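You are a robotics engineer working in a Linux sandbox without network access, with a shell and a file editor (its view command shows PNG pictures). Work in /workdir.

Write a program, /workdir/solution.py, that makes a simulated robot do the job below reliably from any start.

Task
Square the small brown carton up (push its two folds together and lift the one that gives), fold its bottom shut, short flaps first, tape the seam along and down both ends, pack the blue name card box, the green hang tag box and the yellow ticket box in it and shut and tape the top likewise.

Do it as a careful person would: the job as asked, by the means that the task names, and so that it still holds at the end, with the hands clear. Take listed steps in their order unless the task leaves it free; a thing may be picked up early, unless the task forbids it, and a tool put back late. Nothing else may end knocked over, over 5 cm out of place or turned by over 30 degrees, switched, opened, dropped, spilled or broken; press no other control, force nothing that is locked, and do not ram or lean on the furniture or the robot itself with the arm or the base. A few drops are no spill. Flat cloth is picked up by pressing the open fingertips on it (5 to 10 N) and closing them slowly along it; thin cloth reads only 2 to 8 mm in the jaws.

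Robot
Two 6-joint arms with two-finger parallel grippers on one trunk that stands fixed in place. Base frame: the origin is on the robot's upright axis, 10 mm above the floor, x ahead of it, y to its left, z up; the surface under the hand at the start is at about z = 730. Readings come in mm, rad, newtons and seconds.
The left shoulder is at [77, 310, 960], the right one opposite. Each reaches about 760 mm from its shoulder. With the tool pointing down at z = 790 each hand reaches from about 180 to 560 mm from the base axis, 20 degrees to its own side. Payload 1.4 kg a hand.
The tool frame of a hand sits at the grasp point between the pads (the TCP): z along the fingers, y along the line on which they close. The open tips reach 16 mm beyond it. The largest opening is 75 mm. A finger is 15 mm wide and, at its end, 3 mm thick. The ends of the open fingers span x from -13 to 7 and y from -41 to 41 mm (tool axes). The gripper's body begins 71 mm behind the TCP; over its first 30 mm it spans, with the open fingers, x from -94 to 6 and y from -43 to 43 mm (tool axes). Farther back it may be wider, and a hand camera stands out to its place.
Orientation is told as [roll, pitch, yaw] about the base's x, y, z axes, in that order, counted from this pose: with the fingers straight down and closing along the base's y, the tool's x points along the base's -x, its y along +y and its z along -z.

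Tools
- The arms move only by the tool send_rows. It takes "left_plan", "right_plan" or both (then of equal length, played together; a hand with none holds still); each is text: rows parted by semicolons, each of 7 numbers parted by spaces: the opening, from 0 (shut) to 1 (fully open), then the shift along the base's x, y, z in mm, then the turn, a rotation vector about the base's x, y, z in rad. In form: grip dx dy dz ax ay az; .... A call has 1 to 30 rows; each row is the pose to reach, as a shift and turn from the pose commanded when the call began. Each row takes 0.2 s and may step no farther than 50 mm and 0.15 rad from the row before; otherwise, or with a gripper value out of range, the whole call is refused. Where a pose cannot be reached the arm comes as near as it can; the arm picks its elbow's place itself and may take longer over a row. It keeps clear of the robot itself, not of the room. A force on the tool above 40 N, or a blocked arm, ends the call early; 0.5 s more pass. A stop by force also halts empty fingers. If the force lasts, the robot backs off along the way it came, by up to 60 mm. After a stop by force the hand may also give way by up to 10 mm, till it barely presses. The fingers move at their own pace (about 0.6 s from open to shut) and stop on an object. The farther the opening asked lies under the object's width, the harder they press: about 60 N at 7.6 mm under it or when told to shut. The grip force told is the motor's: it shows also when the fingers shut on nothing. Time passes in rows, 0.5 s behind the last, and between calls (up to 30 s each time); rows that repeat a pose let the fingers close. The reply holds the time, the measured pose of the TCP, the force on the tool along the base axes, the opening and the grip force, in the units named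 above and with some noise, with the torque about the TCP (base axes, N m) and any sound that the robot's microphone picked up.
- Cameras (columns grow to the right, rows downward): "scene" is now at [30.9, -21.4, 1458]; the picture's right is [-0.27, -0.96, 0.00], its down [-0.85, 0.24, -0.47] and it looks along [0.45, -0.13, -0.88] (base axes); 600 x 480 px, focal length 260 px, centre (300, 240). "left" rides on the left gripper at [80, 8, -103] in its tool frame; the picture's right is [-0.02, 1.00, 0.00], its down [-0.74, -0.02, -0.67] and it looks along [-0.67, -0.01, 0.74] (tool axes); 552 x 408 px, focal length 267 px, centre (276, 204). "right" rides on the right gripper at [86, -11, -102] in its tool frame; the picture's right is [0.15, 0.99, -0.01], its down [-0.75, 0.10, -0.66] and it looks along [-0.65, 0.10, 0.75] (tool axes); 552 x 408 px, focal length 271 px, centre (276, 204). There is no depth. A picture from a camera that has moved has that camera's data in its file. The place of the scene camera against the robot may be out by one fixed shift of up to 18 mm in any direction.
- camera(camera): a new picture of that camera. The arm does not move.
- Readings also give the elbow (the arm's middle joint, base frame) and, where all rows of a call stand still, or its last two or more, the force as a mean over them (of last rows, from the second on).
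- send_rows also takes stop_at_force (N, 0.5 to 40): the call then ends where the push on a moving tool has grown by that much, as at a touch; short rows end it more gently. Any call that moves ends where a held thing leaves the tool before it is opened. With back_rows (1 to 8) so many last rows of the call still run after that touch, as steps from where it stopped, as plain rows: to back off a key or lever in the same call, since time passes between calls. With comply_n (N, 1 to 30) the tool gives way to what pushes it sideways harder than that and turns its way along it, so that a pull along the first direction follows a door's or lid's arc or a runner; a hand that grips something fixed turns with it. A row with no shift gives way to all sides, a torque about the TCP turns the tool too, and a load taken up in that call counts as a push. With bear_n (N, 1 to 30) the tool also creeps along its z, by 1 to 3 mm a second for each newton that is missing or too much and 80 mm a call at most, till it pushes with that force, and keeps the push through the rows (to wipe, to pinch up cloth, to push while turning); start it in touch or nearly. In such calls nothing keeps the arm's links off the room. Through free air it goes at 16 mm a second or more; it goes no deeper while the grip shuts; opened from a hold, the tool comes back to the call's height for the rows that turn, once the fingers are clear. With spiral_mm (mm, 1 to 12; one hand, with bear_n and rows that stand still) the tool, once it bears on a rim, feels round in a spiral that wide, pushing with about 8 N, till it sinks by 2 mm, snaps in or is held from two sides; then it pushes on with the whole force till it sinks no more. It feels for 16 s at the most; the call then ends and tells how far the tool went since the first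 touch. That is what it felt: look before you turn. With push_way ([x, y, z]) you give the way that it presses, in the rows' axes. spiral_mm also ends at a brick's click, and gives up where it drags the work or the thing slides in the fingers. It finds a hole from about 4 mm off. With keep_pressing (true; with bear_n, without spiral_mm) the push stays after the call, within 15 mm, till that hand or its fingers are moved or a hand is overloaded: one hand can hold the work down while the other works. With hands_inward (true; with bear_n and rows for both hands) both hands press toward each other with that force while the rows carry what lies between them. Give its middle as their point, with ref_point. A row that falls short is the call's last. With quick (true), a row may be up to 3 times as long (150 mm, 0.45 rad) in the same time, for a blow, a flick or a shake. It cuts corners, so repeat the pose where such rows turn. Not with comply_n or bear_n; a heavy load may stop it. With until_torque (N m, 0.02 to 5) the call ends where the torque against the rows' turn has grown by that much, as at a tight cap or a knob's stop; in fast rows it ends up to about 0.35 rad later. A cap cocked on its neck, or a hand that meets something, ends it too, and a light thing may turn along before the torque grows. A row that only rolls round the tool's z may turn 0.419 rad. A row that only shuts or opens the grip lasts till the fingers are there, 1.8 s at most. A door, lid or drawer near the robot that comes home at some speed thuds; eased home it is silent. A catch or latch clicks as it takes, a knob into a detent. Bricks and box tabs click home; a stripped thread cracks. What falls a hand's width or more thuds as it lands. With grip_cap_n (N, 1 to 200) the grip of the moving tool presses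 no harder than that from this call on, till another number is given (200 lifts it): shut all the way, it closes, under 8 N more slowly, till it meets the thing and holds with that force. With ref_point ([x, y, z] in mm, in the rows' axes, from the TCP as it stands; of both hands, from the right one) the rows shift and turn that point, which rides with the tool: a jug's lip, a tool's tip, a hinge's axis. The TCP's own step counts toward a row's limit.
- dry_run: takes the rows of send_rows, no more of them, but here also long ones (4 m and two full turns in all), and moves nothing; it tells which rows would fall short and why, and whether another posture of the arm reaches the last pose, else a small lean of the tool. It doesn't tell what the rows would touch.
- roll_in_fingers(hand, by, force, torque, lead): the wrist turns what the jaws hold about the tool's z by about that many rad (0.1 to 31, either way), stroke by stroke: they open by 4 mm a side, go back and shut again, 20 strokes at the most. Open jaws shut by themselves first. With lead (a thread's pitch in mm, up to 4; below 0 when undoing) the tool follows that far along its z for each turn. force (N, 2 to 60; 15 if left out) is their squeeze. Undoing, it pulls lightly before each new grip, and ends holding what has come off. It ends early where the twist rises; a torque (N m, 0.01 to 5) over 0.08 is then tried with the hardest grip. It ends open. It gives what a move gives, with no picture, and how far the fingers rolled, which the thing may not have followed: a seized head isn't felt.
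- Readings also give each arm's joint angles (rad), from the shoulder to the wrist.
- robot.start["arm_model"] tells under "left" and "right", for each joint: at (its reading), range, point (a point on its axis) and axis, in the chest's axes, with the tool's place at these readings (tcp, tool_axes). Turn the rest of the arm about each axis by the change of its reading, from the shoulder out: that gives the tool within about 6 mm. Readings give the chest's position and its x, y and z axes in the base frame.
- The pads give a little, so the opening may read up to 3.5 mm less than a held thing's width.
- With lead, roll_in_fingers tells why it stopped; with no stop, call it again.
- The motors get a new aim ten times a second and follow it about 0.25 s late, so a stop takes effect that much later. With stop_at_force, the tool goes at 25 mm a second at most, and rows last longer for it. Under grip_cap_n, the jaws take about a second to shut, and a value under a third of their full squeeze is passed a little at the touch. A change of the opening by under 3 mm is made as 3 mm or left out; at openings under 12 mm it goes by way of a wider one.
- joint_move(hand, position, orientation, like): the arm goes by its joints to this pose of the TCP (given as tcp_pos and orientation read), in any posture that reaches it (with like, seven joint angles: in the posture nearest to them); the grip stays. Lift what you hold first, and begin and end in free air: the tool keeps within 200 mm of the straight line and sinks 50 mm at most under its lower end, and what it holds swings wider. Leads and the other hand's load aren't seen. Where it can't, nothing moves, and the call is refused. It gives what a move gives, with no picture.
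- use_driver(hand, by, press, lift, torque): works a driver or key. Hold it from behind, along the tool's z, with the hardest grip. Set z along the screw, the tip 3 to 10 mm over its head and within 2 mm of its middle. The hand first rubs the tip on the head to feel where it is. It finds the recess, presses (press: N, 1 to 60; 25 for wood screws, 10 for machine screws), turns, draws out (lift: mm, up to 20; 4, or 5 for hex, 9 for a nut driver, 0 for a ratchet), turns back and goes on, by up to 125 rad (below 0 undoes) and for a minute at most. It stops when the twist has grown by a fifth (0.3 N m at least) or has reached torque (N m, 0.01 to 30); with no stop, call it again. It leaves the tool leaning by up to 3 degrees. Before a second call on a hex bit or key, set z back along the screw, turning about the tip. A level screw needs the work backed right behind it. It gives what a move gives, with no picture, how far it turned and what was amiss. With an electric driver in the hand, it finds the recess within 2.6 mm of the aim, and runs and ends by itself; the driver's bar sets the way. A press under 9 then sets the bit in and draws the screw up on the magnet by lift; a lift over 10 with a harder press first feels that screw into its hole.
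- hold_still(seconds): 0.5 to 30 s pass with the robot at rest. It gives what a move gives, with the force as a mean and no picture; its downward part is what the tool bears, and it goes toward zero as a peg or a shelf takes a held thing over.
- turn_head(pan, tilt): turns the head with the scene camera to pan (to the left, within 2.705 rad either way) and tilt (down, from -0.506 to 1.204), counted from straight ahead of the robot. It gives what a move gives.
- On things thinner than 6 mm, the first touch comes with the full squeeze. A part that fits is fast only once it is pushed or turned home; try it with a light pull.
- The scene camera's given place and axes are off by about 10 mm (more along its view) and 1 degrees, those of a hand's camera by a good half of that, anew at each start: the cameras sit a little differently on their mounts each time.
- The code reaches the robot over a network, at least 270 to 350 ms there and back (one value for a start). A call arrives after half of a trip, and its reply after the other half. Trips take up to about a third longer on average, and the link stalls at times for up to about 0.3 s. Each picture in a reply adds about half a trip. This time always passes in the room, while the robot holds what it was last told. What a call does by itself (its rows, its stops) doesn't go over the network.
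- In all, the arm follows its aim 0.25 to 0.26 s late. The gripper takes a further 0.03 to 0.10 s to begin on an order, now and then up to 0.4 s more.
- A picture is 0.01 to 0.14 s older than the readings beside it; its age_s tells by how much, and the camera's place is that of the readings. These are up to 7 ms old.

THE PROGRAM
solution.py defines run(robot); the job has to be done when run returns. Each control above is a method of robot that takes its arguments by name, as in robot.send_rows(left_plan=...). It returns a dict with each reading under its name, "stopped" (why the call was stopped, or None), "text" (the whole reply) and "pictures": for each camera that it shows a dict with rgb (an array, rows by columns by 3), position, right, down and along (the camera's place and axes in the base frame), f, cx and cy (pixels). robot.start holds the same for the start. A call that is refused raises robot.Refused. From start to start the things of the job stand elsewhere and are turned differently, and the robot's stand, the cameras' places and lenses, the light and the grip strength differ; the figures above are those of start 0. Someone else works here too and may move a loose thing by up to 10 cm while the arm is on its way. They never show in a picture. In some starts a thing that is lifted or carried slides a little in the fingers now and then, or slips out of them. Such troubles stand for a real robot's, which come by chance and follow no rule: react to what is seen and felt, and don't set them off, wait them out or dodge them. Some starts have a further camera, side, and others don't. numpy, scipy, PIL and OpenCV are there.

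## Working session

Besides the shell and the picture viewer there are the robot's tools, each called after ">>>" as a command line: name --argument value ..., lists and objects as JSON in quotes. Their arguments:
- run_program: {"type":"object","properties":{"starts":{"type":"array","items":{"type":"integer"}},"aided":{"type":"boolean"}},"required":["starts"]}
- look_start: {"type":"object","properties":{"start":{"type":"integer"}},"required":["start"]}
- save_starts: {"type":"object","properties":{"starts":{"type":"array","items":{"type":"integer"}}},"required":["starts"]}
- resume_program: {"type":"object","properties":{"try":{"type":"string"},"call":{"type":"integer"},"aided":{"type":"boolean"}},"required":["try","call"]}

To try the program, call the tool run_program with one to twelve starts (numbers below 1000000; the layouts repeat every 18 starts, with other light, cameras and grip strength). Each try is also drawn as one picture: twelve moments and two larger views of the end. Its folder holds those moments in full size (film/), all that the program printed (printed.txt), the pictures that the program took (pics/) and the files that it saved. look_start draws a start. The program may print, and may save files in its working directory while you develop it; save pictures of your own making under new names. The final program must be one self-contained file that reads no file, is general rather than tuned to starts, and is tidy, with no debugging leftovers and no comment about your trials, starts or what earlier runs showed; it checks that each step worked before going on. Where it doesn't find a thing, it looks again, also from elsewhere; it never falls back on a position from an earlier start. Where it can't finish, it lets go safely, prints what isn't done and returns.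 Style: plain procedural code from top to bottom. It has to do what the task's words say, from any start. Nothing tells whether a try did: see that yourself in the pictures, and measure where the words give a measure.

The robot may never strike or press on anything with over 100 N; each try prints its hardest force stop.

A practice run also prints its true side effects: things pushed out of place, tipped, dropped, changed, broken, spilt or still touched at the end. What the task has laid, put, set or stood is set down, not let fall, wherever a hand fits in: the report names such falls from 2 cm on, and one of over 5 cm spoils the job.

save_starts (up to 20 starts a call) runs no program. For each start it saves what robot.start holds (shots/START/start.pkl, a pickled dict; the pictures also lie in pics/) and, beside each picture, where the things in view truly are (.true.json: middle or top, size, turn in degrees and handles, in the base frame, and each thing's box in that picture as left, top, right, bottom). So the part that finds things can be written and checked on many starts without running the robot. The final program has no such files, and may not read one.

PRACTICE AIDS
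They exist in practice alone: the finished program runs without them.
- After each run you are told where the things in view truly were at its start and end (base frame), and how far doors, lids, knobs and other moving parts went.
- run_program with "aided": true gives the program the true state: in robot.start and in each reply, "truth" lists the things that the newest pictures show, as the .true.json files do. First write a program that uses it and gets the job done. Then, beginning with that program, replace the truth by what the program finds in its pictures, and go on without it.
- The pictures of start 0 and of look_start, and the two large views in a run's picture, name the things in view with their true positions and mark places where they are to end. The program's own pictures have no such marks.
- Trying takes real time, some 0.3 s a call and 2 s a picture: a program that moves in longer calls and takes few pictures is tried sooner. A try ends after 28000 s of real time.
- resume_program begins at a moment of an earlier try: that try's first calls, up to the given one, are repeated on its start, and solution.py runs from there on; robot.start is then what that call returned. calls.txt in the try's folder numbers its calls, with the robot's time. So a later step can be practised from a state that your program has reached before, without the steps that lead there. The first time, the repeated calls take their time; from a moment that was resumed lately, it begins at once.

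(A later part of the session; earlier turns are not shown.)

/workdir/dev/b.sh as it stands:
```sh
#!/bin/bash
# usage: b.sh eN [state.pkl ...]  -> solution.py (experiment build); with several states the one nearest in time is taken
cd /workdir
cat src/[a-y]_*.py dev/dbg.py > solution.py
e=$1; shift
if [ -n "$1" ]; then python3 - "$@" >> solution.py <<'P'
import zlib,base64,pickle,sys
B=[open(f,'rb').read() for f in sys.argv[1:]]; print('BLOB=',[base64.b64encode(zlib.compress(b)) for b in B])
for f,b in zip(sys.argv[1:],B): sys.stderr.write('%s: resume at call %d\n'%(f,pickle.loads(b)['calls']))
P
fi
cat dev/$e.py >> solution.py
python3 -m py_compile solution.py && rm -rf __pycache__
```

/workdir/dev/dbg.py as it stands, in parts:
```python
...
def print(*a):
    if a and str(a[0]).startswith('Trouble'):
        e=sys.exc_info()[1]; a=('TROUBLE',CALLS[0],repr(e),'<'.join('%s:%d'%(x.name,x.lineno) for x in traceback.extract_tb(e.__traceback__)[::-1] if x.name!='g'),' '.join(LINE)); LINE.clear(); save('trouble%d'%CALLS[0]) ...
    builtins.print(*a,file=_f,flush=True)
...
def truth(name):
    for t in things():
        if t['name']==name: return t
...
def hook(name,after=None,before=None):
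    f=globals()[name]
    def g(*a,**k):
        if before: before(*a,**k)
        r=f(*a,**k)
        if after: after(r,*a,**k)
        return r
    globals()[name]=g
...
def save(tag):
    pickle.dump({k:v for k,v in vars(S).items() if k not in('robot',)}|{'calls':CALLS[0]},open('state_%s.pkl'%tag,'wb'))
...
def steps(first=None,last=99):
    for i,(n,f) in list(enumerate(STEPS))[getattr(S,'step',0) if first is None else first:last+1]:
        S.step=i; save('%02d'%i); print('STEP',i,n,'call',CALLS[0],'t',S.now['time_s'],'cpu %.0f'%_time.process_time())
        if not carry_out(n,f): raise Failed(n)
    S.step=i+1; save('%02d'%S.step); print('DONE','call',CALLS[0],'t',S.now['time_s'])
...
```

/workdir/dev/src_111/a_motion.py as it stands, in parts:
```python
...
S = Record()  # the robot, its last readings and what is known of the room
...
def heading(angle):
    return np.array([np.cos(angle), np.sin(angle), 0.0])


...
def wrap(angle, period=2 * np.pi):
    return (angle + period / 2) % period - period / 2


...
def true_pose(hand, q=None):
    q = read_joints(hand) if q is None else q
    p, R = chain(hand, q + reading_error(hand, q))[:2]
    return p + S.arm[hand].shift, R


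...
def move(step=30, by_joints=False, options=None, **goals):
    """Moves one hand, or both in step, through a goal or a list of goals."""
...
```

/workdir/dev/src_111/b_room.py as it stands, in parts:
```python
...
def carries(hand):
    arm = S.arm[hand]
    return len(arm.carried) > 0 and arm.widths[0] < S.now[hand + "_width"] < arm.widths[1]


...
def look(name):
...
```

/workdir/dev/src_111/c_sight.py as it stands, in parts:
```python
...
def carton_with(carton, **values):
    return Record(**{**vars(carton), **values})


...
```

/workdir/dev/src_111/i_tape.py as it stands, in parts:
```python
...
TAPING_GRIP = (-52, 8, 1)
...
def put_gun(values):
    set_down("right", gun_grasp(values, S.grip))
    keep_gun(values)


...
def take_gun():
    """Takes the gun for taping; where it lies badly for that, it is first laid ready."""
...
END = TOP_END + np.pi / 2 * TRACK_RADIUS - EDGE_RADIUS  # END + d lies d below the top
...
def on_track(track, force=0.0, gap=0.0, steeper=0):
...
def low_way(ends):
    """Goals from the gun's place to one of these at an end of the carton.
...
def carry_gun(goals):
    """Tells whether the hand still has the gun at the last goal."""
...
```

```bash
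cd /workdir; cat src/i_tape.py
```

```text
# ---------------------------------------------------------------- handling the tape gun

GUN_GRIP, LOOSE_GRIP, GUN_WEIGHT, GUN_MIDDLE = 200, 12, 4.5, np.array([15.0, -8, 0])
GUN_BALLS = np.array([*([x, -17, 0, 16] for x in range(-140, -20, 25)), [100, -35, 0, 32], [135, -45, 0, 28],
                      *(np.r_[ROLL + 27 * heading(k * np.pi / 3), 32] for k in range(6))])
# Grips on the handle: how far along it, the fingers' tilt toward the roll, and the camera's side.
TAPING_GRIP = (-52, 8, 1)
CARRYING_GRIPS = [(-72, tilt, -1) for tilt in (10, 22, 34, 44)] + [TAPING_GRIP]
RIM_GRIPS = [(-60, 20, 1), (-60, 35, 1), (-65, 40, -1), (-65, 50, -1)]
LOOSE_GRIPS = [(-135, tilt, side) for tilt in (0, 20, -20, 40, -40, 55) for side in (-1, 1) if tilt * side > -50]
USUAL_SEAT = np.array([0, 0, 0, 4 * DEG])  # how far the held gun has slid along its axes, and drooped


def gun_grasp(values, grip):
    (place, R), (along, tilt, side) = gun_lying(values), grip
    return aim(place + R @ [along, HANDLE.middle[1], -2],
               tool_axes(np.sin(tilt * DEG) * R[:, 0] - np.cos(tilt * DEG) * Z, side * R[:, 0]), 60, point=-6 * X)


def gun_in_hand(seat):
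    """The roller's place and the gun's axes in the tool's frame, with the gun taken for taping."""
    grasp, place = gun_grasp(np.zeros(4), TAPING_GRIP), gun_lying(np.zeros(4))[0]
    axes = grasp.R.T @ turn(seat[3] * Y)
    return Record(roller=grasp.point + axes @ (place + ROLLER + seat[:3] - grasp.place), axes=axes)


def grip_margin(values, grip):
    grasp = gun_grasp(values, grip)
    return reach_margin("right", [grasp, changed(grasp, 70 * Z)]) / DEG


def pick_gun(grip):
    """Lifts the gun and tells whether the hand has it."""
    travel(right=changed(gun_grasp(S.gun, grip), 70 * Z))
    if not still_there("tape gun"):
        return False
    grasp = gun_grasp(S.gun, grip)
    move(10, right=changed(grasp, 45 * Z))
    settle("right", within=2)
    move(10, right=grasp)
    settle("right", within=2)
    del S.things["tape gun"]
    S.grip, S.held = grip, gun_in_hand(USUAL_SEAT)
    S.lifted.add("tape gun")
    (place, R), widths = gun_lying(S.gun), (24, 42) if grip in RIM_GRIPS else (15, 28)
    if grip in LOOSE_GRIPS:
        return take_up("right", LOOSE_GRIP, widths, GUN_WEIGHT, grasp.place, grasp.place[None], [15])
    return take_up("right", GUN_GRIP, widths, GUN_WEIGHT, place + R @ GUN_MIDDLE, place + GUN_BALLS[:, :3] @ R.T,
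                   GUN_BALLS[:, 3])


def put_gun(values):
    set_down("right", gun_grasp(values, S.grip))
    keep_gun(values)


def ready_place(margin):
    """A place near the gun in which it can be taken for taping. margin tells how easily it can be laid somewhere."""
    solids = obstacles("tape gun") + [floor_area(S.folding.place, S.folding.yaw, -300, 300, -140, 140)]

    def score(values):
        place, R = gun_lying(values)
        shape = np.c_[place + GUN_BALLS[:, :3] @ R.T, GUN_BALLS[:, 3]]
        room = [grip_margin(values, TAPING_GRIP) - 14, margin(values) - 12, gap_to(shape, solids) - 30,
                inland(shape[2:]).min() - 35]
        return 10 * np.minimum(room, 0).sum() - np.linalg.norm((values - S.gun) * [1, 1, 120, 0])

    return best_by_trial(score, [250, -700, -2.6, 0], [600, -330, 1.8, 0])


def swing_gun(yaw):
    """Turns the lying gun round its roll toward this yaw, by pushing its handle sideways with the shut fingertips."""
    (place, R), outward = gun_lying(S.gun), heading(bearing(S.gun[:2] - [60, -300]))
    angle, pivot = np.clip(wrap(yaw - S.gun[2]), -55 * DEG, 55 * DEG), place + R @ ROLL
    handle, beside = R @ (HANDLE.middle - ROLL) - 3 * Z, np.sign(angle) * cross(Z, R[:, 0])

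    def stroke(tilt, roll):
        axes = tool_axes(np.sin(tilt) * outward - np.cos(tilt) * Z, -outward) @ turn(roll * Z)
        places = [pivot + turn(part * (angle + 0.15 * np.sign(angle)) * Z) @ (handle + (30 + 14 * np.tan(tilt)) * beside)
                  for part in np.linspace(0, 1, 4)]
        return [aim(place, axes) for place in (places[0] + 60 * Z, *places, 0.7 * places[-1] + 0.3 * places[-2] + 60 * Z)]

    start, *rest = easiest("right", (stroke(tilt * DEG, roll * DEG) for tilt in (0, 20, 35, 45, 50, 55, 60)
                                     for roll in (0, 35, -35, 70, -70)), "tape gun")
    travel(right=start)
    settle("right", within=2)
    move(8, right=rest)
    keep_gun(np.r_[(pivot - turn(angle * Z) @ R @ ROLL)[:2], S.gun[2] + angle, S.gun[3]])


def lay_gun_flat():
    """Takes the gun off its rim, and sets it down leaning so far that it sinks onto its plate."""
    over, grip = S.gun[3], max(RIM_GRIPS, key=lambda grip: min(10, grip_margin(S.gun, grip)))

    def leaning(values):
        grasp, (place, R) = gun_grasp(np.r_[values[:3], over], grip), gun_lying(np.r_[values[:3], over])
        edge, lean = np.r_[place[:2], S.table] - GUN_HEIGHT * R[:, 2], turn(55 * DEG * cross(R[:, 2], Z))
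        return changed(grasp, place=edge + lean @ (grasp.place - edge) + 80 * R[:, 2] + 3 * Z, R=lean @ grasp.R)

    values = ready_place(lambda values: reach_margin("right", [leaning(values), changed(leaning(values), 65 * Z)]) / DEG)
    if pick_gun(grip):
        set_down("right", leaning(values))
        keep_gun(values)


def haul_gun(grip):
    """Lifts the gun loosely by the handle's end till it hangs, and lays it ready, roller first and right side up."""
    def laying(values):
        put = changed(gun_grasp(values, (grip[0], 35, -grip[2] if S.gun[3] else grip[2])), opening=0)
        return [changed(put, along * heading(values[2]) + up * Z) for along, up in ((260, 290), (115, 215), (10, 65), (0, 0))]

    values = ready_place(lambda values: reach_margin("right", laying(values)) / DEG)
    hanging, *lowering, put = laying(values)
    if pick_gun(grip):
        if move(15, by_joints=True, right=hanging):
            move(10, right=lowering)
        set_down("right", changed(put, opening=60))
        keep_gun(values)


def shift_gun(home=None):
    """One move toward laying the gun ready for taping, or at its home."""
    ends = [S.gun] if home is None else [S.gun, home]
    grip = max(CARRYING_GRIPS, key=lambda grip: min(10, *(grip_margin(values, grip) for values in ends)))
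    loose = max(LOOSE_GRIPS, key=lambda grip: min(10, grip_margin(S.gun, grip)))
    if S.gun[3] in ON_RIM:
        lay_gun_flat()
    elif grip_margin(S.gun, grip) > 4 and not S.gun[3]:
        values = ready_place(partial(grip_margin, grip=grip)) if home is None else home
        if pick_gun(grip):
            put_gun(values)
    elif grip_margin(S.gun, loose) > 2 and "tape gun" in S.lifted:
        haul_gun(loose)
    else:
        swing_gun(bearing(S.gun[:2] - [60, -300]))


def gun_in_the_way():
    return S.gun[1] > -320


def take_gun():
    """Takes the gun for taping; where it lies badly for that, it is first laid ready."""
    for attempt in range(8):
        look_over("tape gun")
        S.gun_home = S.gun_home if "tape gun" in S.lifted else S.gun
        if S.gun[3] or gun_in_the_way() or grip_margin(S.gun, TAPING_GRIP) < 5:
            shift_gun()
        elif pick_gun(TAPING_GRIP):
            return
    raise Failed("the tape gun cannot be picked up")


def put_gun_aside():
    for attempt in range(6):
        look_round("tape gun")
        if not gun_in_the_way():
            return
        look_over("tape gun")
        shift_gun()


def put_gun_back():
    """Lays the gun where it was first gripped, and turns it as it lay in the beginning."""
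    for attempt in range(6):
        look_over("tape gun")
        off = S.gun - S.gun_home
        if np.linalg.norm(off[:2]) < 22 and abs(wrap(off[2])) < 9 * DEG and not off[3]:
            if abs(wrap(S.gun[2] - S.gun_yaw)) > 20 * DEG:
                swing_gun(S.gun_yaw)
            return park(*HANDS)
        shift_gun(S.gun_home)
    raise Failed("the tape gun is not back in its place")


def see_gun_in_hand():
    """The gun droops and slides a little in the fingers. The hand's camera tells by the roll how it sits now."""
    view, (p, R) = look("right"), true_pose("right")

    def model(seat):
        held = gun_in_hand(seat)
        return gun_parts(p + R @ (held.roller - held.axes @ ROLLER), R @ held.axes)

    seat, share = fit([view], model, USUAL_SEAT, [8, 2, 1.2, 6 * DEG], (40, 25, 12, 6, 3), redness)
    if share > 0.25:
        S.held = gun_in_hand(seat)


def roller_at(place, way, pitch, push=NONE):
    """The gun's roller at this place, the handle leading along the way and raised by pitch."""
    x = -np.cos(pitch * DEG) * way - np.sin(pitch * DEG) * Z
    z = cross(Z, way)
    return aim(place, np.column_stack([x, cross(z, x), z]) @ S.held.axes.T, 0, push, S.held.roller)


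# ---------------------------------------------------------------- taping

# The roller's track is measured from the seam's middle: along the top, round the stepped edge and down the end wall.
EDGE_RADIUS = 6.5
TRACK_RADIUS = EDGE_RADIUS + ROLLER_RADIUS
TOP_END = LENGTH / 2 + BOARD - EDGE_RADIUS
END = TOP_END + np.pi / 2 * TRACK_RADIUS - EDGE_RADIUS  # END + d lies d below the top
ROLLING_FORCE = 6.5
ROLLER_GIVE = 0.8  # mm for each N by which the pressed roller reads deeper than it is


def on_track(track, force=0.0, gap=0.0, steeper=0):
    top, way = S.seam.top, S.seam.way
    angle = np.clip((abs(track) - TOP_END) / TRACK_RADIUS, 0, np.pi / 2)
    out = np.cos(angle) * Z + np.sign(track) * np.sin(angle) * way
    core = top + np.clip(track, -TOP_END, TOP_END) * way - max(EDGE_RADIUS, abs(track) - END) * Z
    pitch = np.interp(track, [-END - 30, -END, -90, -40, TOP_END, END + 30, END + 57], [83, 72, 73, 79, 38, 38, 43])
    return roller_at(core + (TRACK_RADIUS + gap - ROLLER_GIVE * force) * out, way, pitch + steeper, -force * out)


def low_way(ends):
    """Goals from the gun's place to one of these at an end of the carton.

    The gun stays low over the table, and flat for most of the way, so that it does not bounce far if it falls."""
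    rightward, first = cross(Z, S.seam.way), changed(gun_grasp(S.gun, TAPING_GRIP), 45 * Z, opening=0)
    shift = (S.carton.place - 250 * Y - first.place) * [1, 1, 0]
    swing = wrap(-70 * DEG - S.gun[2] - 2) + 2  # the way round that the wrist allows

    def flat_way(bends):
        """Straight and turning evenly, but for bends to the side and a lag of the turn."""
        return [changed(first, part * shift + once * np.r_[bends[:2], 0] + twice * bends[2] * X,
                        R=turn((part + once * bends[3] / 250) * swing * Z) @ first.R)
                for part in np.linspace(0, 1, 13) for once, twice in [np.sin([part * np.pi, part * 2 * np.pi])]]

    def last_leg(end, ahead):
        beside = changed(end, 125 * rightward + ahead * X)
        return [between("right", flat[-1], beside, part, False) for part in (0.25, 0.5, 0.75, 1)] + [end]

    def room(goals):
        shapes = np.array([laden_at("right", goal)[:-8] for goal in goals])
        swept = np.linspace(shapes[:-1], shapes[1:], 4, endpoint=False).reshape(-1, 4)
        gaps = [gap_to(swept, obstacles("carton")), gap_to(swept, S.things["carton"]) + 12,
                3 * reach_margin("right", goals) / DEG, 8 + inland(shapes[:, :len(GUN_BALLS)].mean(1)).min() / 8]
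        return -np.linalg.norm(np.minimum(np.array(gaps) - 25, 0))

    flat = flat_way(best_by_trial(lambda bends: room(flat_way(bends)) - bends @ bends / 2000, [-80] * 4, [80] * 4, 40))
    return flat + max((last_leg(end, ahead) for end in ends for ahead in (0, 20, 40)), key=room)


def carry_gun(goals):
    """Tells whether the hand still has the gun at the last goal."""
    if not move(22, right=goals):
        back_off("right")
        if carries("right"):
            travel(22, right=goals[-1])
    settle("right", within=5, rounds=1)
    return carries("right")


def roll(*tracks, force=ROLLING_FORCE, gap=0.0):
    """Gives what was heard on the way: tape rips off the roll as it is laid, and snaps where a strip ends."""
    S.heard = ""
    for track in tracks:
        move(6, right=on_track(track, force, gap))
        if not carries("right"):
            raise Failed("the tape gun has slipped out of the hand")
        settle("right", within=2.5, rounds=2)
    return S.heard


def press_on(track):
    """Sets the roller on the carton and gives what was heard. The touch tells where the face is."""
    see_gun_in_hand()
    heard = roll(track, force=0, gap=5)
    for force in (2, ROLLING_FORCE):
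        heard += roll(track, force=force)
        goal = S.arm["right"].goal
        S.seam.top = S.seam.top + goal.push * ((where("right", goal.point) - goal.place) @ goal.push) / force ** 2
    return heard


def hop(start, end):
    """Pressing, the soft arm would shoot over an edge. So the roller goes round it free."""
    S.heard = ""
    tracks = np.linspace(start, end, 2 + int(abs(end - start) / 8))[1:]
    move(6, right=[on_track(start)] + [on_track(track, gap=8) for track in tracks])
    return S.heard


def land(start, end):
    """Takes the strip round an edge, and tells whether it goes on there unbroken."""
    heard = hop(start, end) + press_on(end)
    for more in (0, 3, 6, 9):
        if "rip" not in heard:
            heard += roll(end + more, force=ROLLING_FORCE + 1)
    return "rip" in heard and "snap" not in heard


def roller_depth():
    return S.seam.top[2] - where("right", S.held.roller)[2]


def up_far_end(force):
    """Begins a strip halfway down the far end, and creeps up till it is heard to lie to the edge. Gives the track there."""
    heard, begun, rips = press_on(-END - 54), None, 0
    for track in -END - np.arange(50, 9, -3.5):
        heard += roll(track, force=force)
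        if "snap" in heard or "rip" in heard and begun is None:
            begun, rips = roller_depth(), 0
        rips += heard.split("snap")[-1].count("rip")
        if "rip" in heard and roller_depth() < 35 and (rips > 2 or begun - roller_depth() > 15):
            break
        heard = ""
    return track


def creep(tracks):
    """Rolls on till more tape is heard to be laid, and gives the track there."""
    return next((track for track in tracks if "rip" in roll(track)), tracks[-1])


def steadying(gun_goals):
    """The left fingertips on the taped seam, clear of the right arm as it goes through its goals."""
    right_arm = np.vstack([laden_at("right", goal) for goal in gun_goals])
    solids = obstacles("carton")

    def goal(v):
        return aim(S.seam.top + v[0] * S.seam.way, chain("left", [-0.5, 0, np.pi / 2, *v[1:]])[1], 20)

    def score(v):
        goals = [goal(v), changed(goal(v), 40 * Z)]
        shape = np.vstack([shape_at("left", g)[:-2] for g in goals])
        return min(gap_between(shape, right_arm), gap_to(shape[:28], solids), 4 * reach_margin("left", goals) / DEG,
                   -800 * goals[0].R[2, 2] - 740)

    return goal(best_by_trial(score, [-40, 0.6, -0.9, -2], [10, 2, 0.9, 2]))


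def cut_tape(track):
    """Tilts the gun till its blade meets the wall."""
    S.heard = ""
    for steeper in range(6, 31, 4):
        move(6, right=on_track(track, 6, 0.45 * max(0, steeper - 8), steeper))
        if "snap" in S.heard:
            move(8, right=[changed(S.arm["right"].goal, push=NONE), on_track(track, gap=25, steeper=steeper)])
            return
    raise Failed("the tape is not cut")


def tape_far_end():
    way = low_way([on_track(track, gap=30, steeper=-10) for track in (-END - 54, -END - 25, -END, -TOP_END - 5)])
    if not (carry_gun(way[:-1]) and carry_gun(way[-1:])):
        raise Failed("the tape gun has slipped out of the hand")
    roll(-END - np.clip(roller_depth(), 0, 54), -END - 54, force=0, gap=10)
    for force in ROLLING_FORCE + np.array([0, 0.8, 1.5]):
        if land(up_far_end(force), -90):
            return
        hop(-90, -END - 54)
    raise Failed("the tape does not stick on the far end")


def tape_top(*tracks):
    for force in ROLLING_FORCE + np.array([0, 1.5, 3]):
        heard = roll(*tracks[1:], force=force)
        if "rip" in heard and "snap" not in heard:
            return
        hop(tracks[-1], tracks[0])
        press_on(tracks[0])
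    raise Failed("the tape does not stick on the seam")


def tape_near_end():
    for attempt in range(3):
        if land(creep(np.arange(87, 108, 3.5)), END + 29):
            roll(END + 34)
            return cut_tape(creep(END + np.clip(31 - roller_depth(), 0, 15) + np.arange(39, 58, 3.5)))
        hop(END + 29, 70)
        press_on(70)
        roll(86)
    raise Failed("the tape does not stick on the near end")


def tape_seam():
    """Rolls the gun up the far end, along the seam and down the near end, while the left hand holds the flaps."""
    holding, way = changed(S.arm["left"].goal, push=NONE), -heading(wrap(S.carton.yaw, np.pi))
    S.seam = Record(top=S.carton.place + (S.table + SEAM_HEIGHT[upper_end()] - 1) * Z, way=way)
    tape_far_end()
    tape_top(-90, -62, -41)
    move(12, left=[holding, changed(holding, 16 * Z + 14 * way), changed(holding, 30 * Z + 20 * way + 150 * cross(way, Z))])
    park("left")
    tape_top(-41, -10, 20, 50, 72)
    steady = steadying([on_track(track) for track in np.linspace(72, END + 57, 4)])
    travel(left=changed(steady, 40 * Z))
    settle("left", within=3)
    move(6, left=[steady, changed(steady, push=-HOLDING_FORCE * Z)])
    roll(82)
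    tape_near_end()
    move(15, right=on_track(END - 8, gap=50, steeper=20))
    move(12, left=[steady, changed(steady, 60 * Z)])
    park("left")
    keep_carton(carton_with(S.carton, taped={*S.carton.taped, upper_end()}, shear=np.pi / 2))


def taped_share():
    """The share of the seam on which the scene camera sees tape, which is of a deeper colour than the card beside it."""
    along, view = heading(S.carton.yaw), look("scene")
    points = np.array([[S.carton.place + (S.table + SEAM_HEIGHT[upper_end()]) * Z + x * along + y * cross(Z, along)
                        for y in (-46, -6, 6, 46)] for x in range(-100, 101, 10)])
    seen = colours(sample(cv2.GaussianBlur(view.rgb, (0, 0), 0.8), project(view, points)))
    return np.mean((seen.red - seen.blue) @ [-0.5, 0.5, 0.5, -0.5] > 0.2)


def shut_and_tape():
    bring_carton(S.taping[upper_end()], S.carton.stance, 2.2)
    take_gun()
    hold_long_flaps()
    tape_seam()
    carry_gun(low_way([S.arm["right"].goal])[::-1])
    put_gun(S.gun)
    locate_carton([S.carton])
    if taped_share() < 0.7:
        raise Failed("no tape is seen on the seam")
```

```bash
cd /workdir; sed -n '/STEP 7/,$p' runs/112_start151/out.txt | cut -c1-420; grep CAL runs/112_start151/out.txt; ls runs/112_start151
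```

```text
STEP 7 taping the bottom call 271 t 744.2 cpu 54
  meas 273 r tape ok 0.45 [536 -600] -5 off [-1 -4] 1 t0
  meas 275 r tape ok 0.58 [536 -601] -6 off [-1 -5] -0 t0
GUN 284 (-72, 22, -1) 21.8
  meas 289 r tape ok 0.62 [486 -591] 30 off [-1 -5] -0 t0
  meas 292 r tape ok 0.51 [481 -596] 29 off [-6 -10] -1 t0
GUN 299 (-52, 8, 1) 21.8
## 309 pushed True [-4 2 -1][1 -0 -12] C[422 -37 866] y-2 t90 bb=90 fb=90 lb=90 sh=87
  land True 349 <[2 1 0] 0.9 0.44 [-1 5 2]> f-124,-54 -118,-56 -118,-51 -118,-47 -118,-44R -118,-43 -118,-39 -118,-32R -118,-30 -118,-25 -118,-24 -118,-20 -117,-15R <[2 1 0] 0.9 0.28 [-1 5 2]> f-92,14 -91,12 -87,13R | C[422 -37 866] y-2 t90 bb=90 fb=90 lb=90 sh=87 [-4 6 4]
  top 354 -39,14RRR | C[422 -37 866] y-2 t90 bb=90 fb=90 lb=90 sh=87 [-3 4 2]
NOTE 361 roll<tape_top ['heard: snap, rip, rip']
NOTE 364 hop<tape_top ['heard: snap']
  top 380 75,10SRRR <[6 1 0] 0.7 0.45 [0 5 2]> f-39,15 -41,13 76,8RRRRR | C[422 -36 866] y-2 t90 bb=90 fb=90 lb=90 sh=87 [-1 5 5]
  land False 408 86,9R 91,9 94,9 98,9 101,9 105,9 142,-70 <[5 1 0] 0.6 0.65 [-0 6 2]> f125,-23 121,-22 120,-21 119,-22 120,-28 120,-31 | C[422 -36 866] y-2 t90 bb=90 fb=90 lb=90 sh=87 [-7 7 -1]
  land False 446 <[6 -1 0] 0.2 0.26 [-0 5 1]> f72,12 73,8 85,8 86,8 89,8 93,8 98,8 100,8 103,8 <[5 1 -0] 0.8 0.42 [-0 5 2]> f125,-26 121,-25 120,-26 121,-30 120,-32 121,-36 | C[422 -36 866] y-2 t90 bb=90 fb=90 lb=90 sh=87 [-7 7 -1]
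  land False 482 <[6 -0 0] 0.4 0.45 [0 5 2]> f72,12 73,8 85,8 86,8 90,8 94,8 97,8 101,8 104,8 <[5 1 0] 0.7 0.51 [-0 5 2]> f125,-26 121,-25 120,-26 120,-29 120,-33 120,-35 | C[423 -36 866] y-2 t90 bb=90 fb=90 lb=90 sh=87 [-7 8 -1]
NOTE 484 hop<tape_near_end ['heard: snap']
TROUBLE 492 Failed('the tape does not stick on the near end') tape_near_end:2392<tape_seam:2409<shut_and_tape:2429<carry_out:2577 <[6 -0 0] 0.2 0.50 [0 6 2]> f72,12 72,8 85,8
SEE 504 BOTTOM_UP [430 30] yaw -2 sh 86 0.59  | C[421 -36 866] y-2 t90
  meas 507 r tape ok 0.59 [497 -598] 30 off [-3 -4] -0 t0
  meas 510 r tape ok 0.53 [494 -604] 29 off [-6 -10] -1 t0
GUN 517 (-52, 8, 1) 21.8
## 527 pushed True [-10 2 -0][3 -0 -10] bb=90 fb=90 lb=90 sh=87
  land True 569 <[1 -1 0] -4.0 0.29 [2 5 1]> f-124,-54 -119,-55 -118,-53 -118,-47 -118,-44 -118,-41R -118,-38 -118,-35R -118,-28 -118,-27 -117,-25 -117,-19 -117,-16R <[1 1 0] -3.6 0.36 [-1 4 2]> f-90,14 -91,12 -89,12 -87,13R | bb=90 fb=90 lb=90 sh=87 [-3 6 3]
  top 575 -43,14RRR | bb=90 fb=90 lb=90 sh=87 [-3 5 2]
  top 583 74,10RRRRRR | bb=90 fb=90 lb=90 sh=87 [-1 5 3]
  land False 614 86,10R 88,10 91,10 96,10 99,10 104,10 106,9R <[1 1 0] -4.3 0.52 [-0 5 2]> f124,-22 121,-21 116,-21 116,-23 116,-28 116,-31 | bb=90 fb=90 lb=90 sh=87 [-7 8 -2]
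NOTE 632 settle<roll ['heard: snap']
  land False 656 <[2 -0 0] -4.1 0.68 [-1 5 1]> f71,13R 71,9 86,8 87,8 91,8 95,8 99,8 101,8 146,-80S <[2 1 0] -4.2 0.44 [0 5 2]> f120,-25 115,-24 109,-24 109,-25 109,-31 109,-33 | bb=90 fb=90 lb=90 sh=87 [-7 8 -2]
  land False 694 <[2 -0 0] -4.2 0.53 [-1 5 2]> f65,12 66,9 80,8 81,9 85,8 88,8 92,8 96,8 100,8 <[1 1 0] -4.4 0.44 [-0 5 2]> f114,-23 110,-23 105,-24 106,-29 106,-32 106,-38 | bb=90 fb=90 lb=90 sh=87 [-6 7 -2]
TROUBLE 706 Failed('the tape does not stick on the near end') tape_near_end:2392<tape_seam:2409<shut_and_tape:2429<carry_out:2577 <[7 0 0] -3.1 0.45 [-0 5 2]> f59,12 59,9 72,8
LIMIT 714 free_hands<carry_out left [116 60 -3 -8 81 115]
LIMIT 715 travel<park left [105 64 1 -6 82 115]
SEE 716 BOTTOM_UP [450 27] yaw 1 sh 85 0.63  | 
  meas 719 r tape ok 0.54 [514 -607] 29 off [-0 -7] 0 t0
  meas 721 r tape ok 0.41 [512 -605] 28 off [-2 -5] -1 t0
GUN 731 (-72, 44, -1) 21.8
  meas 737 r tape ok 0.65 [497 -581] 32 off [-0 -4] 0 t0
  meas 740 r tape ok 0.47 [491 -587] 31 off [-6 -10] -1 t0
GUN 747 (-52, 8, 1) 21.8
## 756 pushed True [-10 0 -1][3 -0 -9] bb=90 fb=90 lb=90 sh=87
  land False 806 <[2 1 0] -4.5 0.50 [1 5 1]> f-125,-55 -118,-55 -117,-52 -117,-47 -117,-46 -117,-43R -117,-38 -117,-33R -117,-28 -118,-27 -117,-25 -117,-20 -117,-16R <[2 1 0] -4.3 0.50 [-2 5 2]> f-89,13 -89,12 -89,11 -88,12 -86,12 -78,12 | bb=90 fb=90 lb=90 sh=87 [-3 5 4]
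NOTE 810 roll<press_on ['heard: snap']
NOTE 828 roll<press_on ['heard: snap, rip']
  land False 830 <[1 -0 0] -2.3 0.25 [-1 5 2]> f-123,-48 -117,-49 -115,-47 -115,-39R -114,-39 -114,-36 -114,-29R <[8 1 0] -3.7 0.51 [-1 5 1]> f-85,14SR -85,12 | bb=90 fb=90 lb=90 sh=87 [-5 6 4]
  land False 868 <[4 -1 0] 1.2 0.20 [1 5 1]> f-124,-48 -117,-47 -113,-43R -112,-43 -112,-38 -112,-35R -113,-29 -113,-27 -113,-23 -113,-20 -113,-17 -113,-14R <[4 -1 -0] 0.7 0.23 [-0 5 2]> f-85,15 -88,13 -88,13 -86,13 -85,13 -80,13 | bb=90 fb=90 lb=90 sh=87 [-2 4 3]
NOTE 870 hop<tape_far_end ['heard: snap']
TROUBLE 870 Failed('the tape does not stick on the far end') tape_far_end:2371<tape_seam:2399<shut_and_tape:2429<carry_out:2577 
NOTE 874 travel<set_down ['heard: thud', 'stopped in row 6 (right hand): the held thing left the tool; '] [-32 49 44 55 27 79]
RELAX 883 left travel<park
SEE 885 BOTTOM_UP [453 25] yaw 1 sh 86 0.66  | 
  meas 886 s tape NO 0.66 [0 0] 0
  meas 887 s tape NO 0.81 [0 0] 0
SEARCH 887
  meas 890 s tape NO 0.15 [815 -489] 68
  meas 893 s tape NO 0.15 [0 0] 0
  meas 895 r tape NO 0.15 [0 0] 0
  meas 897 r tape NO 0.15 [0 0] 0
  meas 899 r tape NO 0.03 [878 -471] 12 off [88 -21] -81 t126
  meas 901 r tape NO 0.03 [0 0] 0 off [-790 450] 87 t126
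  meas 904 l tape NO 0.03 [0 0] 0
  meas 907 r tape NO 0.03 [0 0] 0
TROUBLE 907 Failed('the tape gun is not found') search:1276<look_round:1283<look_over:1290<take_gun:2162<shut_and_tape:2427<carry_out:2577 
FAILED 908 Failed('taping the bottom') steps:2672<main:2772<run:2682
## 911 crash  bb=90 fb=90 lb=90 sh=87
CAL 0.59 table 744.9 [2 -2 3 -19 -30 29][1 1 -3] [0 2 3 -12 -17 3][-1 0 3]
calls.txt
film
film.png
out.txt
pics
printed.txt
see_099_c.png
see_110_c.png
see_119_c.png
see_140_c.png
see_158_c.png
see_173_c.png
see_174_c.png
see_193_c.png
see_204_c.png
see_224_c.png
see_234_c.png
see_244_c.png
see_255_c.png
see_270_c.png
see_504_c.png
see_716_c.png
see_885_c.png
solution.py
state_00.pkl
state_01.pkl
state_02.pkl
state_03.pkl
state_04.pkl
state_05.pkl
state_06.pkl
state_07.pkl
state_crash.pkl
state_gun7.pkl
state_held7.pkl
state_trouble492.pkl
state_trouble706.pkl
state_trouble870.pkl
state_trouble907.pkl
```

```bash
cd /workdir; python3 - <<'P'
import re,glob,numpy as np
np.set_printoptions(precision=1,suppress=True,linewidth=200)
for d in sorted(glob.glob('runs/112_start*'))+glob.glob('runs/111_start*'):
    t=open(d+'/out.txt').read()
    cal=re.findall(r'CAL.*',t)
    print(d[-3:],cal[-1][4:] if cal else '')
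    for part in t.split('GUN ')[1:]:
        m=re.findall(r'<\[([^\]]*)\] (\S+) (\S+) \[([^\]]*)\]>',part)
        if m:
            A=np.array([[*map(float,a.split()),float(b),float(c),*map(float,e.split())] for a,b,c,e in m])
            print('    n',len(m),'seat',np.median(A,0)[:4],'sd %.1f'%A[:,3].std(),'share %.2f'%np.median(A[:,4]),'res',np.median(A,0)[5:], 'landfail',part.count('land False'))
P
cat src/c_sight.py | sed -n '1,200p'
```

```text
144 0.46 table 732.6 [0 -3 3 7 16 -74][-3 1 3] [-1 -2 0 -2 5 1][-2 -2 4]
    n 5 seat [ 7.  -1.   0.   2.6] sd 1.9 share 0.34 res [0. 1. 2.] landfail 1
    n 3 seat [1. 0. 0. 0.] sd 1.1 share 0.39 res [0. 1. 2.] landfail 0
145 0.53 table 731.6 [-1 -1 1 12 9 47][-2 -2 1] [-1 2 0 12 13 -17][3 -0 3]
    n 3 seat [ 1.   1.   0.  -0.1] sd 0.0 share 0.54 res [0. 1. 1.] landfail 0
    n 3 seat [ 0.   1.   0.  -0.6] sd 0.1 share 0.50 res [0. 2. 1.] landfail 0
146 0.50 table 738.1 [2 -2 -1 13 11 -15][1 -3 2] [-1 -4 4 -14 -12 -29][-4 2 7]
    n 3 seat [ 0.   0.   0.  -1.4] sd 0.4 share 0.74 res [0. 1. 1.] landfail 0
    n 3 seat [2.  0.  0.  4.1] sd 0.1 share 0.60 res [0. 0. 1.] landfail 0
147 0.49 table 741.0 [3 -1 1 31 -11 -7][9 -4 5] [-0 -3 3 -5 -7 -30][-8 -2 5]
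    n 3 seat [ 1.   1.   0.  -0.8] sd 1.0 share 0.33 res [-1.  1.  1.] landfail 0
    n 3 seat [ 2.   0.   0.  -3.4] sd 0.9 share 0.26 res [-1.  4.  1.] landfail 0
148 0.51 table 738.2 [7 0 -2 39 -1 -12][20 -2 -3] [0 -3 5 -69 -15 -31][-18 3 7]
    n 3 seat [ 0.   1.   0.  -1.3] sd 0.0 share 0.42 res [0. 2. 2.] landfail 0
    n 3 seat [ 1.  1.  0. -3.] sd 0.0 share 0.44 res [-1.  4.  2.] landfail 0
149 0.48 table 731.8 [5 -2 -1 4 -5 17][9 -1 -5] [-0 1 4 -47 -6 18][-6 -0 6]
    n 3 seat [ 1.   0.   0.  -1.3] sd 0.4 share 0.56 res [-1.  3.  1.] landfail 0
    n 5 seat [ 2.   0.   0.  -1.5] sd 0.0 share 0.47 res [0. 2. 1.] landfail 1
150 0.53 table 741.5 [4 -2 2 13 -12 -7][6 -1 1] [-4 0 5 0 16 4][4 -5 2]
    n 3 seat [1.  0.  0.  0.7] sd 0.2 share 0.46 res [-1.  0.  1.] landfail 0
    n 3 seat [1.  0.  0.  0.1] sd 0.3 share 0.50 res [0. 1. 1.] landfail 0
151 0.59 table 744.9 [2 -2 3 -19 -30 29][1 1 -3] [0 2 3 -12 -17 3][-1 0 3]
    n 9 seat [5.  1.  0.  0.7] sd 0.3 share 0.45 res [0. 5. 2.] landfail 3
    n 8 seat [ 1.5  0.5  0.  -4.2] sd 0.4 share 0.45 res [0. 5. 2.] landfail 3
    n 6 seat [ 3.   0.5  0.  -3. ] sd 2.3 share 0.38 res [-0.5  5.   1.5] landfail 3
152 0.55 table 740.7 [4 -1 -1 4 -8 28][4 3 2] [-2 -5 1 -30 23 9][-8 -4 4]
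    n 3 seat [2.  0.  0.  0.7] sd 0.1 share 0.52 res [1. 0. 1.] landfail 0
    n 3 seat [ 1.   1.   0.  -1.1] sd 0.0 share 0.55 res [2. 2. 1.] landfail 0
153 0.48 table 738.1 [1 -3 4 10 24 -1][3 -6 0] [1 -2 -1 -18 -10 -15][-6 5 5]
    n 3 seat [ 1.   1.   0.  -1.8] sd 0.0 share 0.55 res [0. 3. 3.] landfail 0
    n 3 seat [ 2.   1.   0.  -2.4] sd 0.4 share 0.43 res [0. 4. 2.] landfail 0
154 0.42 table 738.2 [4 -1 6 32 -14 6][12 1 4] [-2 1 -1 0 5 -6][-1 -2 5]
    n 3 seat [-1.   1.   0.   1.1] sd 0.2 share 0.48 res [-1.  0.  2.] landfail 0
    n 3 seat [0.  1.  0.  0.4] sd 0.3 share 0.42 res [0. 1. 2.] landfail 0
155 0.51 table 745.1 [2 -4 -3 11 16 20][-4 -0 2] [-1 1 -1 19 25 -13][8 -2 4]
    n 3 seat [ 1.   0.   0.  -1.5] sd 0.1 share 0.66 res [0. 2. 1.] landfail 0
    n 3 seat [ 1.   0.   0.  -1.3] sd 0.2 share 0.63 res [0. 2. 0.] landfail 0
135 

# ---------------------------------------------------------------- fitting outlines to pictures

CORNERS = np.array([[a, b, c] for a in (-1, 1) for b in (-1, 1) for c in (-1, 1)], float)
TIP_CORNER = TIP + [3, 0, 0]
EDGES = [(axis, np.insert([a, b], axis, 0.0)) for axis in range(3) for a in (-1.0, 1.0) for b in (-1.0, 1.0)]


def corners(solid):
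    return solid.middle + (CORNERS * solid.half) @ solid.R.T


def in_sight(view, points, margin=6):
    """Which points lie in the picture and are not hidden by the robot."""
    pixels = project(view, points)
    rays = points - view.place
    length = np.linalg.norm(rays, axis=-1)
    seen = (rays @ view.axes[:, 2] > 40) & (pixels > 3).all(-1) & (pixels < np.array(view.rgb.shape[1::-1]) - 4).all(-1)
    for ball in np.vstack(view.arms):
        d = ball[:3] - view.place
        if d @ d > 75 ** 2:
            along = rays @ d / length
            seen &= (along < 0) | (along > length + ball[3]) | (d @ d - along ** 2 > (ball[3] + margin) ** 2)
    if view.place[2] > 880:
        seen &= view.place[0] + rays[..., 0] * np.minimum(1, (view.place[2] - 870) / np.maximum(-rays[..., 2], 1)) > 168
    return seen


def silhouette(view, solids):
    mask = np.zeros(view.rgb.shape[:2], np.uint8)
    for solid in solids:
        pixels = np.clip(project(view, corners(solid)), -3000, 3000)
        cv2.fillConvexPoly(mask, cv2.convexHull(np.round(pixels * 16).astype(np.int32)), 1, shift=4)
    return mask.astype(np.float32)


def outline(view, solids, spacing=6):
    """Points on the visible outline of the solids: solid's number, place in its axes, pixel, outward normal."""
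    number, local, normals = [], [], []
    for i, solid in enumerate(solids):
        eye = (view.place - solid.middle) @ solid.R
        for axis, signs in EDGES:
            if np.sum(signs * eye > solid.half) == 1 and solid.half[axis] > 6:
                count = max(2, int(2 * solid.half[axis] / spacing))
                points = signs + np.outer(np.linspace(-1, 1, count + 2)[1:-1], np.eye(3)[axis])
                out = cross(np.eye(3)[axis], signs * solid.half - eye)
                out = (solid.R @ out * np.sign(out @ signs)) @ view.axes
                number += [i] * count
                local += list(points)
                normals += [unit(out[:2])] * count
    number, local, normals = np.array(number), np.array(local), np.array(normals)
    points = placed(solids, number, local)
    pixels = project(view, points)
    beside = sample(silhouette(view, solids), pixels[:, None] + normals[:, None] * np.array([[2], [3.5], [6]]))
    keep = (beside.max(1) < 0.5) & in_sight(view, points)
    return number[keep], local[keep], pixels[keep], normals[keep]


def placed(solids, number, local):
    middle, R, half = (np.array([getattr(solid, key) for solid in solids])[number] for key in ("middle", "R", "half"))
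    return middle + np.einsum("nij,nj->ni", R, local * half)


def warmth(view):
    """High on brown card; about zero on the table and on anything grey."""
    if not hasattr(view, "warmth"):
        rgb = cv2.GaussianBlur(view.rgb, (0, 0), 0.7) + 12
        view.warmth = np.log(rgb[..., 0] / rgb[..., 2]) * 0.75 + np.log(rgb[..., 0] / rgb[..., 1]) * 0.25
    return view.warmth


def match_outline(view, solids, radius, signal):
    """For each outline point, the place nearby where the signal falls most steeply outward."""
    number, local, pixels, normals = outline(view, solids)
    if not len(number):
        return Record(number=number, local=local, pixels=pixels, normals=normals, expected=0)
    steps = np.arange(-radius - 3, radius + 3.1, 0.5)
    line = pixels[:, None] + normals[:, None] * steps[:, None]
    tangent = normals[:, None, ::-1] * [1, -1]
    profile = np.mean([sample(signal(view), line + k * tangent) for k in (-1.5, 0, 1.5)], 0)
    fall = -ndimage.gaussian_filter1d(profile, 2, axis=1, order=1)[:, 5:-5] * 7
    steps = steps[5:-5]
    best = 1 + (fall * (1 - 0.4 * (steps / radius) ** 2))[:, 1:-1].argmax(1)
    a, b, c = (fall[np.arange(len(best)), best + k] for k in (-1, 0, 1))
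    good = (b > 0.12) & (b >= a) & (b >= c)
    found = pixels + normals * (steps[best] + 0.25 * (c - a) / np.maximum(2 * b - a - c, 1e-6))[:, None]
    return Record(number=number[good], local=local[good], pixels=found[good], normals=normals[good],
                  expected=len(number))


def fit(views, model, start, spread, radii, signal=warmth):
    """Parameters, near the start, at which model(parameters) has the outline that the views show.

    Also gives the share of the outline that is found where the model has it."""
    start, spread = np.array(start, float), np.array(spread, float)

    def misses(z):
        solids = model(start + z * spread)
        return np.concatenate([np.sum((project(view, placed(solids, m.number, m.local)) - m.pixels) * m.normals, 1)
                               for view, m in zip(views, matches)])

    z = np.zeros(len(start))
    for radius in radii:
        solids = model(start + z * spread)
        matches = [match_outline(view, solids, radius, signal) for view in views]
        miss = misses(z)
        slope = np.column_stack([(misses(z + 0.01 * e) - miss) / 0.01 for e in np.eye(len(z))])
        change = np.zeros(len(z))
        for scale in np.linspace(radius, max(0.5, radius / 5), 6):
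            weight = 1 / (1 + ((miss + slope @ change) / scale) ** 2) / (1.5 + scale) ** 2
            change = -np.linalg.solve(slope.T * weight @ slope + np.eye(len(z)), slope.T @ (weight * miss) + z)
        z = z + change
    return start + z * spread, np.sum(np.abs(misses(z)) < 1.5) / max(1, sum(m.expected for m in matches))


# ---------------------------------------------------------------- the carton's shape
# Carton axes: x along the long walls, y from the front wall to the back wall, z toward the bottom flaps.

LENGTH, WIDTH, BOARD, FLAP = 220.0, 140.0, 3.5, 70.5
LONG_HALF, SHORT_HALF = 45.5, 42.0  # half the height of a long wall, of a short wall
FLAT = 2 * DEG
BOTTOM, TOP = 0, 1
LYING, BOTTOM_UP, ON_END, TOP_UP = turn(np.pi / 2 * X), np.eye(3), turn(np.pi / 2 * Y), turn(np.pi * Y)


def carton_axes(carton):
    return turn(carton.yaw * Z) @ carton.stance


def panels(carton):
    """The carton resting on the table: for front, right, back and left in turn the wall, bottom flap and top flap."""
    a, b = LENGTH / 2 * X, WIDTH / 2 * heading(carton.shear)
    hinges = [-a - b, a - b, a + b, b - a, -a - b]
    parts = []
    for k in range(4):
        along, middle = unit(hinges[k + 1] - hinges[k]), (hinges[k] + hinges[k + 1]) / 2
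        inward = cross(Z, along)
        middle = middle - BOARD / 2 * inward
        length, half = (WIDTH, SHORT_HALF) if k % 2 else (LENGTH, LONG_HALF)
        parts.append((middle, np.column_stack([along, inward, Z]), [length, BOARD, 2 * half]))
        for end, up in ((BOTTOM, Z), (TOP, -Z)):
            out = np.cos(carton.flaps[end, k]) * up + np.sin(carton.flaps[end, k]) * inward
            parts.append((middle + half * up + FLAP / 2 * out, np.column_stack([along, cross(out, along), out]),
                          [length - 5, BOARD, FLAP]))
    R = carton_axes(carton)
    solids = [block(R @ middle, R @ axes, size) for middle, axes, size in parts]
    bearing_parts = solids if abs(R[2, 2]) > 0.1 else solids[::3]
    origin = np.r_[carton.place[:2], S.table - min(corners(solid)[:, 2].min() for solid in bearing_parts)]
    return [block(origin + solid.middle, solid.R, 2 * solid.half) for solid in solids]


def tape_strips(carton, end):
    """The tape along one seam and down both short walls, as thin solids with y pointing into the carton."""
    walls = panels(carton)[::3]
    along, out = walls[0].R[:, 0], walls[0].R[:, 2] * (1 if end == BOTTOM else -1)
    seam = block((walls[0].middle + walls[2].middle) / 2 + (LONG_HALF + BOARD) * out,
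                 np.column_stack([along, -out, cross(out, along)]), [LENGTH, 0, TAPE_WIDTH])
    return [seam] + [block(wall.middle + 22 * out - BOARD / 2 * wall.R[:, 1], wall.R, [TAPE_WIDTH, 0, 48])
                     for wall in walls[1::2]]


def carton_with(carton, **values):
    return Record(**{**vars(carton), **values})


def keep_carton(carton):
    S.carton, S.things["carton"] = carton, panels(carton)


# ---------------------------------------------------------------- finding things on the table

CELL = 3.0
MAP = np.stack(np.meshgrid(np.arange(110, 960, CELL), np.arange(-900, 620, CELL), indexing="ij"), -1)


def colours(rgb, seen=True):
    """Red and blue against green (logs, grey is 0) and brightness."""
    rgb = rgb / S.grey + 2
    return Record(red=np.log(rgb[..., 0] / rgb[..., 1]), blue=np.log(rgb[..., 2] / rgb[..., 1]), light=rgb[..., 1],
                  seen=seen)


def top_view(view, height):
    """The picture laid out on a level plane."""
    points = np.dstack([MAP, np.full(MAP.shape[:2], height)])
    return colours(sample(view.rgb, project(view, points)), in_sight(view, points, 4))


def inland(points):
    """How far these points lie inside the table's edge."""
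    cells = np.clip(np.round((points[..., :2] - MAP[0, 0]) / CELL).astype(int), 0, np.array(MAP.shape[:2]) - 1)
    return S.inland[cells[..., 0], cells[..., 1]]


def best_place(layers, yaws, allowed=True):
    """Where a pattern fits best. layers: pairs of a map and a function that gives the pattern's weight at (x, y)."""
    best = -np.inf, None, None
    reach = max(size for _, _, size in layers)
    x, y = np.meshgrid(*[CELL * np.arange(-int(reach / CELL), int(reach / CELL) + 1)] * 2, indexing="ij")
    for yaw in yaws:
```

```bash
cd /workdir; sed -n '/^def take_up/,/^def look/p' src/b_room.py; sed -n '/^def gun_parts/,/^def fit_gun/p' src/c_sight.py | head -70; cat dev/e51.py; cat dev/ed.py
```

```text
def take_up(hand, grip, widths, weight, middle, places, radii):
    """Grips and lifts a thing, whose shape is given as balls. The hand has it as long as the opening is within widths."""
    arm = S.arm[hand]
    arm.taken_at, arm.widths = arm.goal, widths
    move(options=dict(grip_cap_n=grip), **{hand: [changed(arm.goal, opening=0)] * 7})
    p, R = true_pose(hand)
    arm.load, arm.carried = (weight, (middle - p) @ R), np.c_[(places - p) @ R, radii]
    if carries(hand):
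        move(12, **{hand: changed(arm.goal, 70 * Z)})
    if not carries(hand):
        unload(hand)
        move(12, **{hand: [changed(arm.goal, opening=arm.taken_at.opening)] * 3 + [changed(arm.taken_at, 70 * Z)]})
    return carries(hand)


def set_down(hand, put):
    """Lays down what the hand carries, unless it slips out on the way."""
    travel(22, **{hand: changed(put, 65 * Z, opening=0)})
    settle(hand, within=3)
    if carries(hand):
        move(8, **{hand: changed(put, -Z, opening=0)})
    unload(hand)
    here = S.arm[hand].goal
    move(12, **{hand: [here] + [changed(here, opening=put.opening)] * 3 + [changed(put, 25 * Z - 50 * put.R[:, 2])]})


def free_hands():
    """Each hand stops pressing, lays what it carries back where that was taken, and goes out of the way."""
    for hand in HANDS[::-1]:
        goal = S.arm[hand].goal
        here = changed(goal, place=where(hand, goal.point), push=NONE, opening=0 if carries(hand) else max(goal.opening, 25))
        away = -20 * unit(goal.push) if goal.push.any() else NONE
        move(10, **{hand: [here, here, changed(here, away), changed(here, away + 45 * Z)]})
        if carries(hand):
            set_down(hand, S.arm[hand].taken_at)
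        park(hand)


# ---------------------------------------------------------------- cameras

def picture_axes(picture):
    u, _, v = np.linalg.svd(np.column_stack([picture["right"], picture["down"], picture["along"]]))
    return u @ v


def learn_cameras():
    """Where each hand camera is said to sit on its tool. Calibration finds each camera's error and colour cast."""
    S.camera = {"scene": Record(error=np.zeros(6), cast=1)}
    for hand in HANDS:
        picture, (p, R) = S.now["pictures"][hand], read_pose(hand)
        S.camera[hand] = Record(place=R.T @ (picture["position"] - p), axes=R.T @ picture_axes(picture),
                                error=np.zeros(6), cast=1)


def look(name):
def gun_parts(place, R):
    """The handle, and the roll as a polygon."""
    across = 2 * ROLL_RADIUS * np.array([np.cos(np.pi / 16), np.sin(np.pi / 16)]) * 1.01
    roll = [block(place + R @ ROLL, R @ turn(k * np.pi / 8 * Z), [*across, TAPE_WIDTH]) for k in range(8)]
    return [block(place + R @ HANDLE.middle, R @ HANDLE.R, 2 * HANDLE.half), *roll]


def gun_lying(values):
    raised, pitch = {ON_RIM[0]: (17, 7), ON_RIM[1]: (18, 21)}.get(values[3], (0, 0))
    return np.r_[values[:2], S.table + GUN_HEIGHT + raised], turn(values[2] * Z) @ turn(-pitch * DEG * Y) @ turn(values[3] * X)


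def spot_gun(view):
    """Roughly the values with which the view has the gun on the table. Upside down, its plate hides half of the roll."""
    def masks(height):
        top = top_view(view, height)
        return (top.seen & (top.red > 0.58), top.seen & (np.abs(top.red - 0.39) < 0.19) & (top.blue < -0.4),
                top.seen & (np.abs(top.red) < 0.08) & (np.abs(top.blue) < 0.14))

    def ring(inner, outer):
        return lambda x, y: np.abs(2 * np.hypot(x - ROLL[0], y - ROLL[1]) - inner - outer) <= outer - inner

    def mirrored_half(pattern, side):
        return lambda x, y: pattern(x, -y) & (side * (y + ROLL[1]) > 0)

    def upright(over):
        """The tops of the red handle's end, the orange roll and the roller."""
        place, R = gun_lying([0, 0, 0, over])
        parts = ((0, HANDLE.middle - 30 * X, 11, 30, 13), (1, ROLL, 42, 32, 22), (1, ROLLER - 10 * X, 12, 16, 22))
        return [(masks(z + up)[colour], patch(x - long, x + long, -wide, wide))
                for colour, part, up, long, wide in parts for x, _, z in [place + R @ part]]

    red, orange, grey = masks(S.table + 42)
    looks = [(0, 0.5, [(red, patch(-150, -30, -27, -7)), (red, ring(0, 33)), (orange, ring(40, 53))]),
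             (UPSIDE_DOWN, 0.7, [(red, patch(-150, -30, 7, 27)), (red, mirrored_half(ring(0, 33), -1)),
                                 (orange, mirrored_half(ring(40, 53), -1)), (grey, mirrored_half(ring(0, 40), 1))]),
             *((over, 0.8, upright(over)) for over in ON_RIM)]
    found, on_table = [], ndimage.binary_dilation(S.inland > 0, iterations=30)
    for over, least, layers in looks:
        score, middle, yaw = best_place([(*layer, 160) for layer in layers], np.arange(-180, 180, 4) * DEG, on_table)
        if score > least:
            values = np.r_[middle[:2], yaw, over]
            found.append((score + refit_gun([view], values, search_radii(view))[1], values))
    return max(found, key=lambda pair: pair[0], default=(0, None))[1]


def refit_gun(views, values, radii):
    return fit(views, lambda v: gun_parts(*gun_lying(v)), values, [15, 15, 0.15, 0], radii, redness)


def search_radii(view):
    return (14, 8, 5, 3, 2) if view.name in HANDS else (5, 4, 3, 2)
def main(robot):
    tape_seam(); carry_gun(low_way([S.arm["right"].goal])[::-1]); put_gun(S.gun); locate_carton([S.carton]); taped_share(); ends()
import os
os.chdir('/workdir')
def P(f): return f if '/' in f else [os.path.join('src',x) for x in os.listdir('src') if x.startswith(f+'_')][0]
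def sub(f,a,b,n=1):
    f=P(f); s=open(f).read(); assert s.count(a)>=1,(f,a); assert n==0 or s.count(a)==1,('many',f,a); open(f,'w').write(s.replace(a,b))
def cut(f,a,b,new=''):
    f=P(f); s=open(f).read(); i=s.index(a); j=s.index(b,i+1) if b else len(s); open(f,'w').write(s[:i]+new+s[j:])
def fn(f,name,new):
    """replace a whole top-level function"""
    import re
    f=P(f); s=open(f).read(); i=s.index('\ndef %s('%name)+1; m=re.search(r'\n\n\n',s[i:]); j=i+m.start()+1 if m else len(s)
    open(f,'w').write(s[:i]+new.strip('\n')+'\n'+s[j:] if new else s[:i]+s[j+2:])
```

```bash
cd /workdir; cat > dev/e52.py <<'P'
DATA=[]
def rec(tag):
    v=look('right'); v.rgb=v.rgb.astype(np.float32); DATA.append(dict(tag=tag,view=v,pose=true_pose('right'),truth=copy.deepcopy(truth('red tape gun')))); pickle.dump(DATA,open('data.pkl','wb'))
def main(robot):
    steps(0,0)
    hook('take_up',before=lambda *a: S.grip==TAPING_GRIP and rec('open'))
    _move=globals()['move']
    def mv(*a,**k):
        r=_move(*a,**k)
        if k.get('options',{}).get('grip_cap_n')==200 and S.grip==TAPING_GRIP: rec('shut')
        return r
    globals()['move']=mv
    T=S.taping[0]; S.seam=Record(top=T.place+(S.table+165)*Z,way=-heading(wrap(T.yaw,np.pi)))
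    for k in range(2):
        take_gun(); rec('lifted'); S.carton=carton_with(S.carton,place=T.place)
        way=low_way([on_track(-END-30,gap=30,steeper=-10)]); carry_gun(way)
        for tr in (-END-54,-90,END+29):
            if carries('right'): move(15,right=on_track(tr,gap=20)); rec('t%d'%tr)
        carry_gun(low_way([S.arm["right"].goal])[::-1]); put_gun(S.gun)
    save('end')
P
dev/b.sh e52
```

```text
(no output)
```

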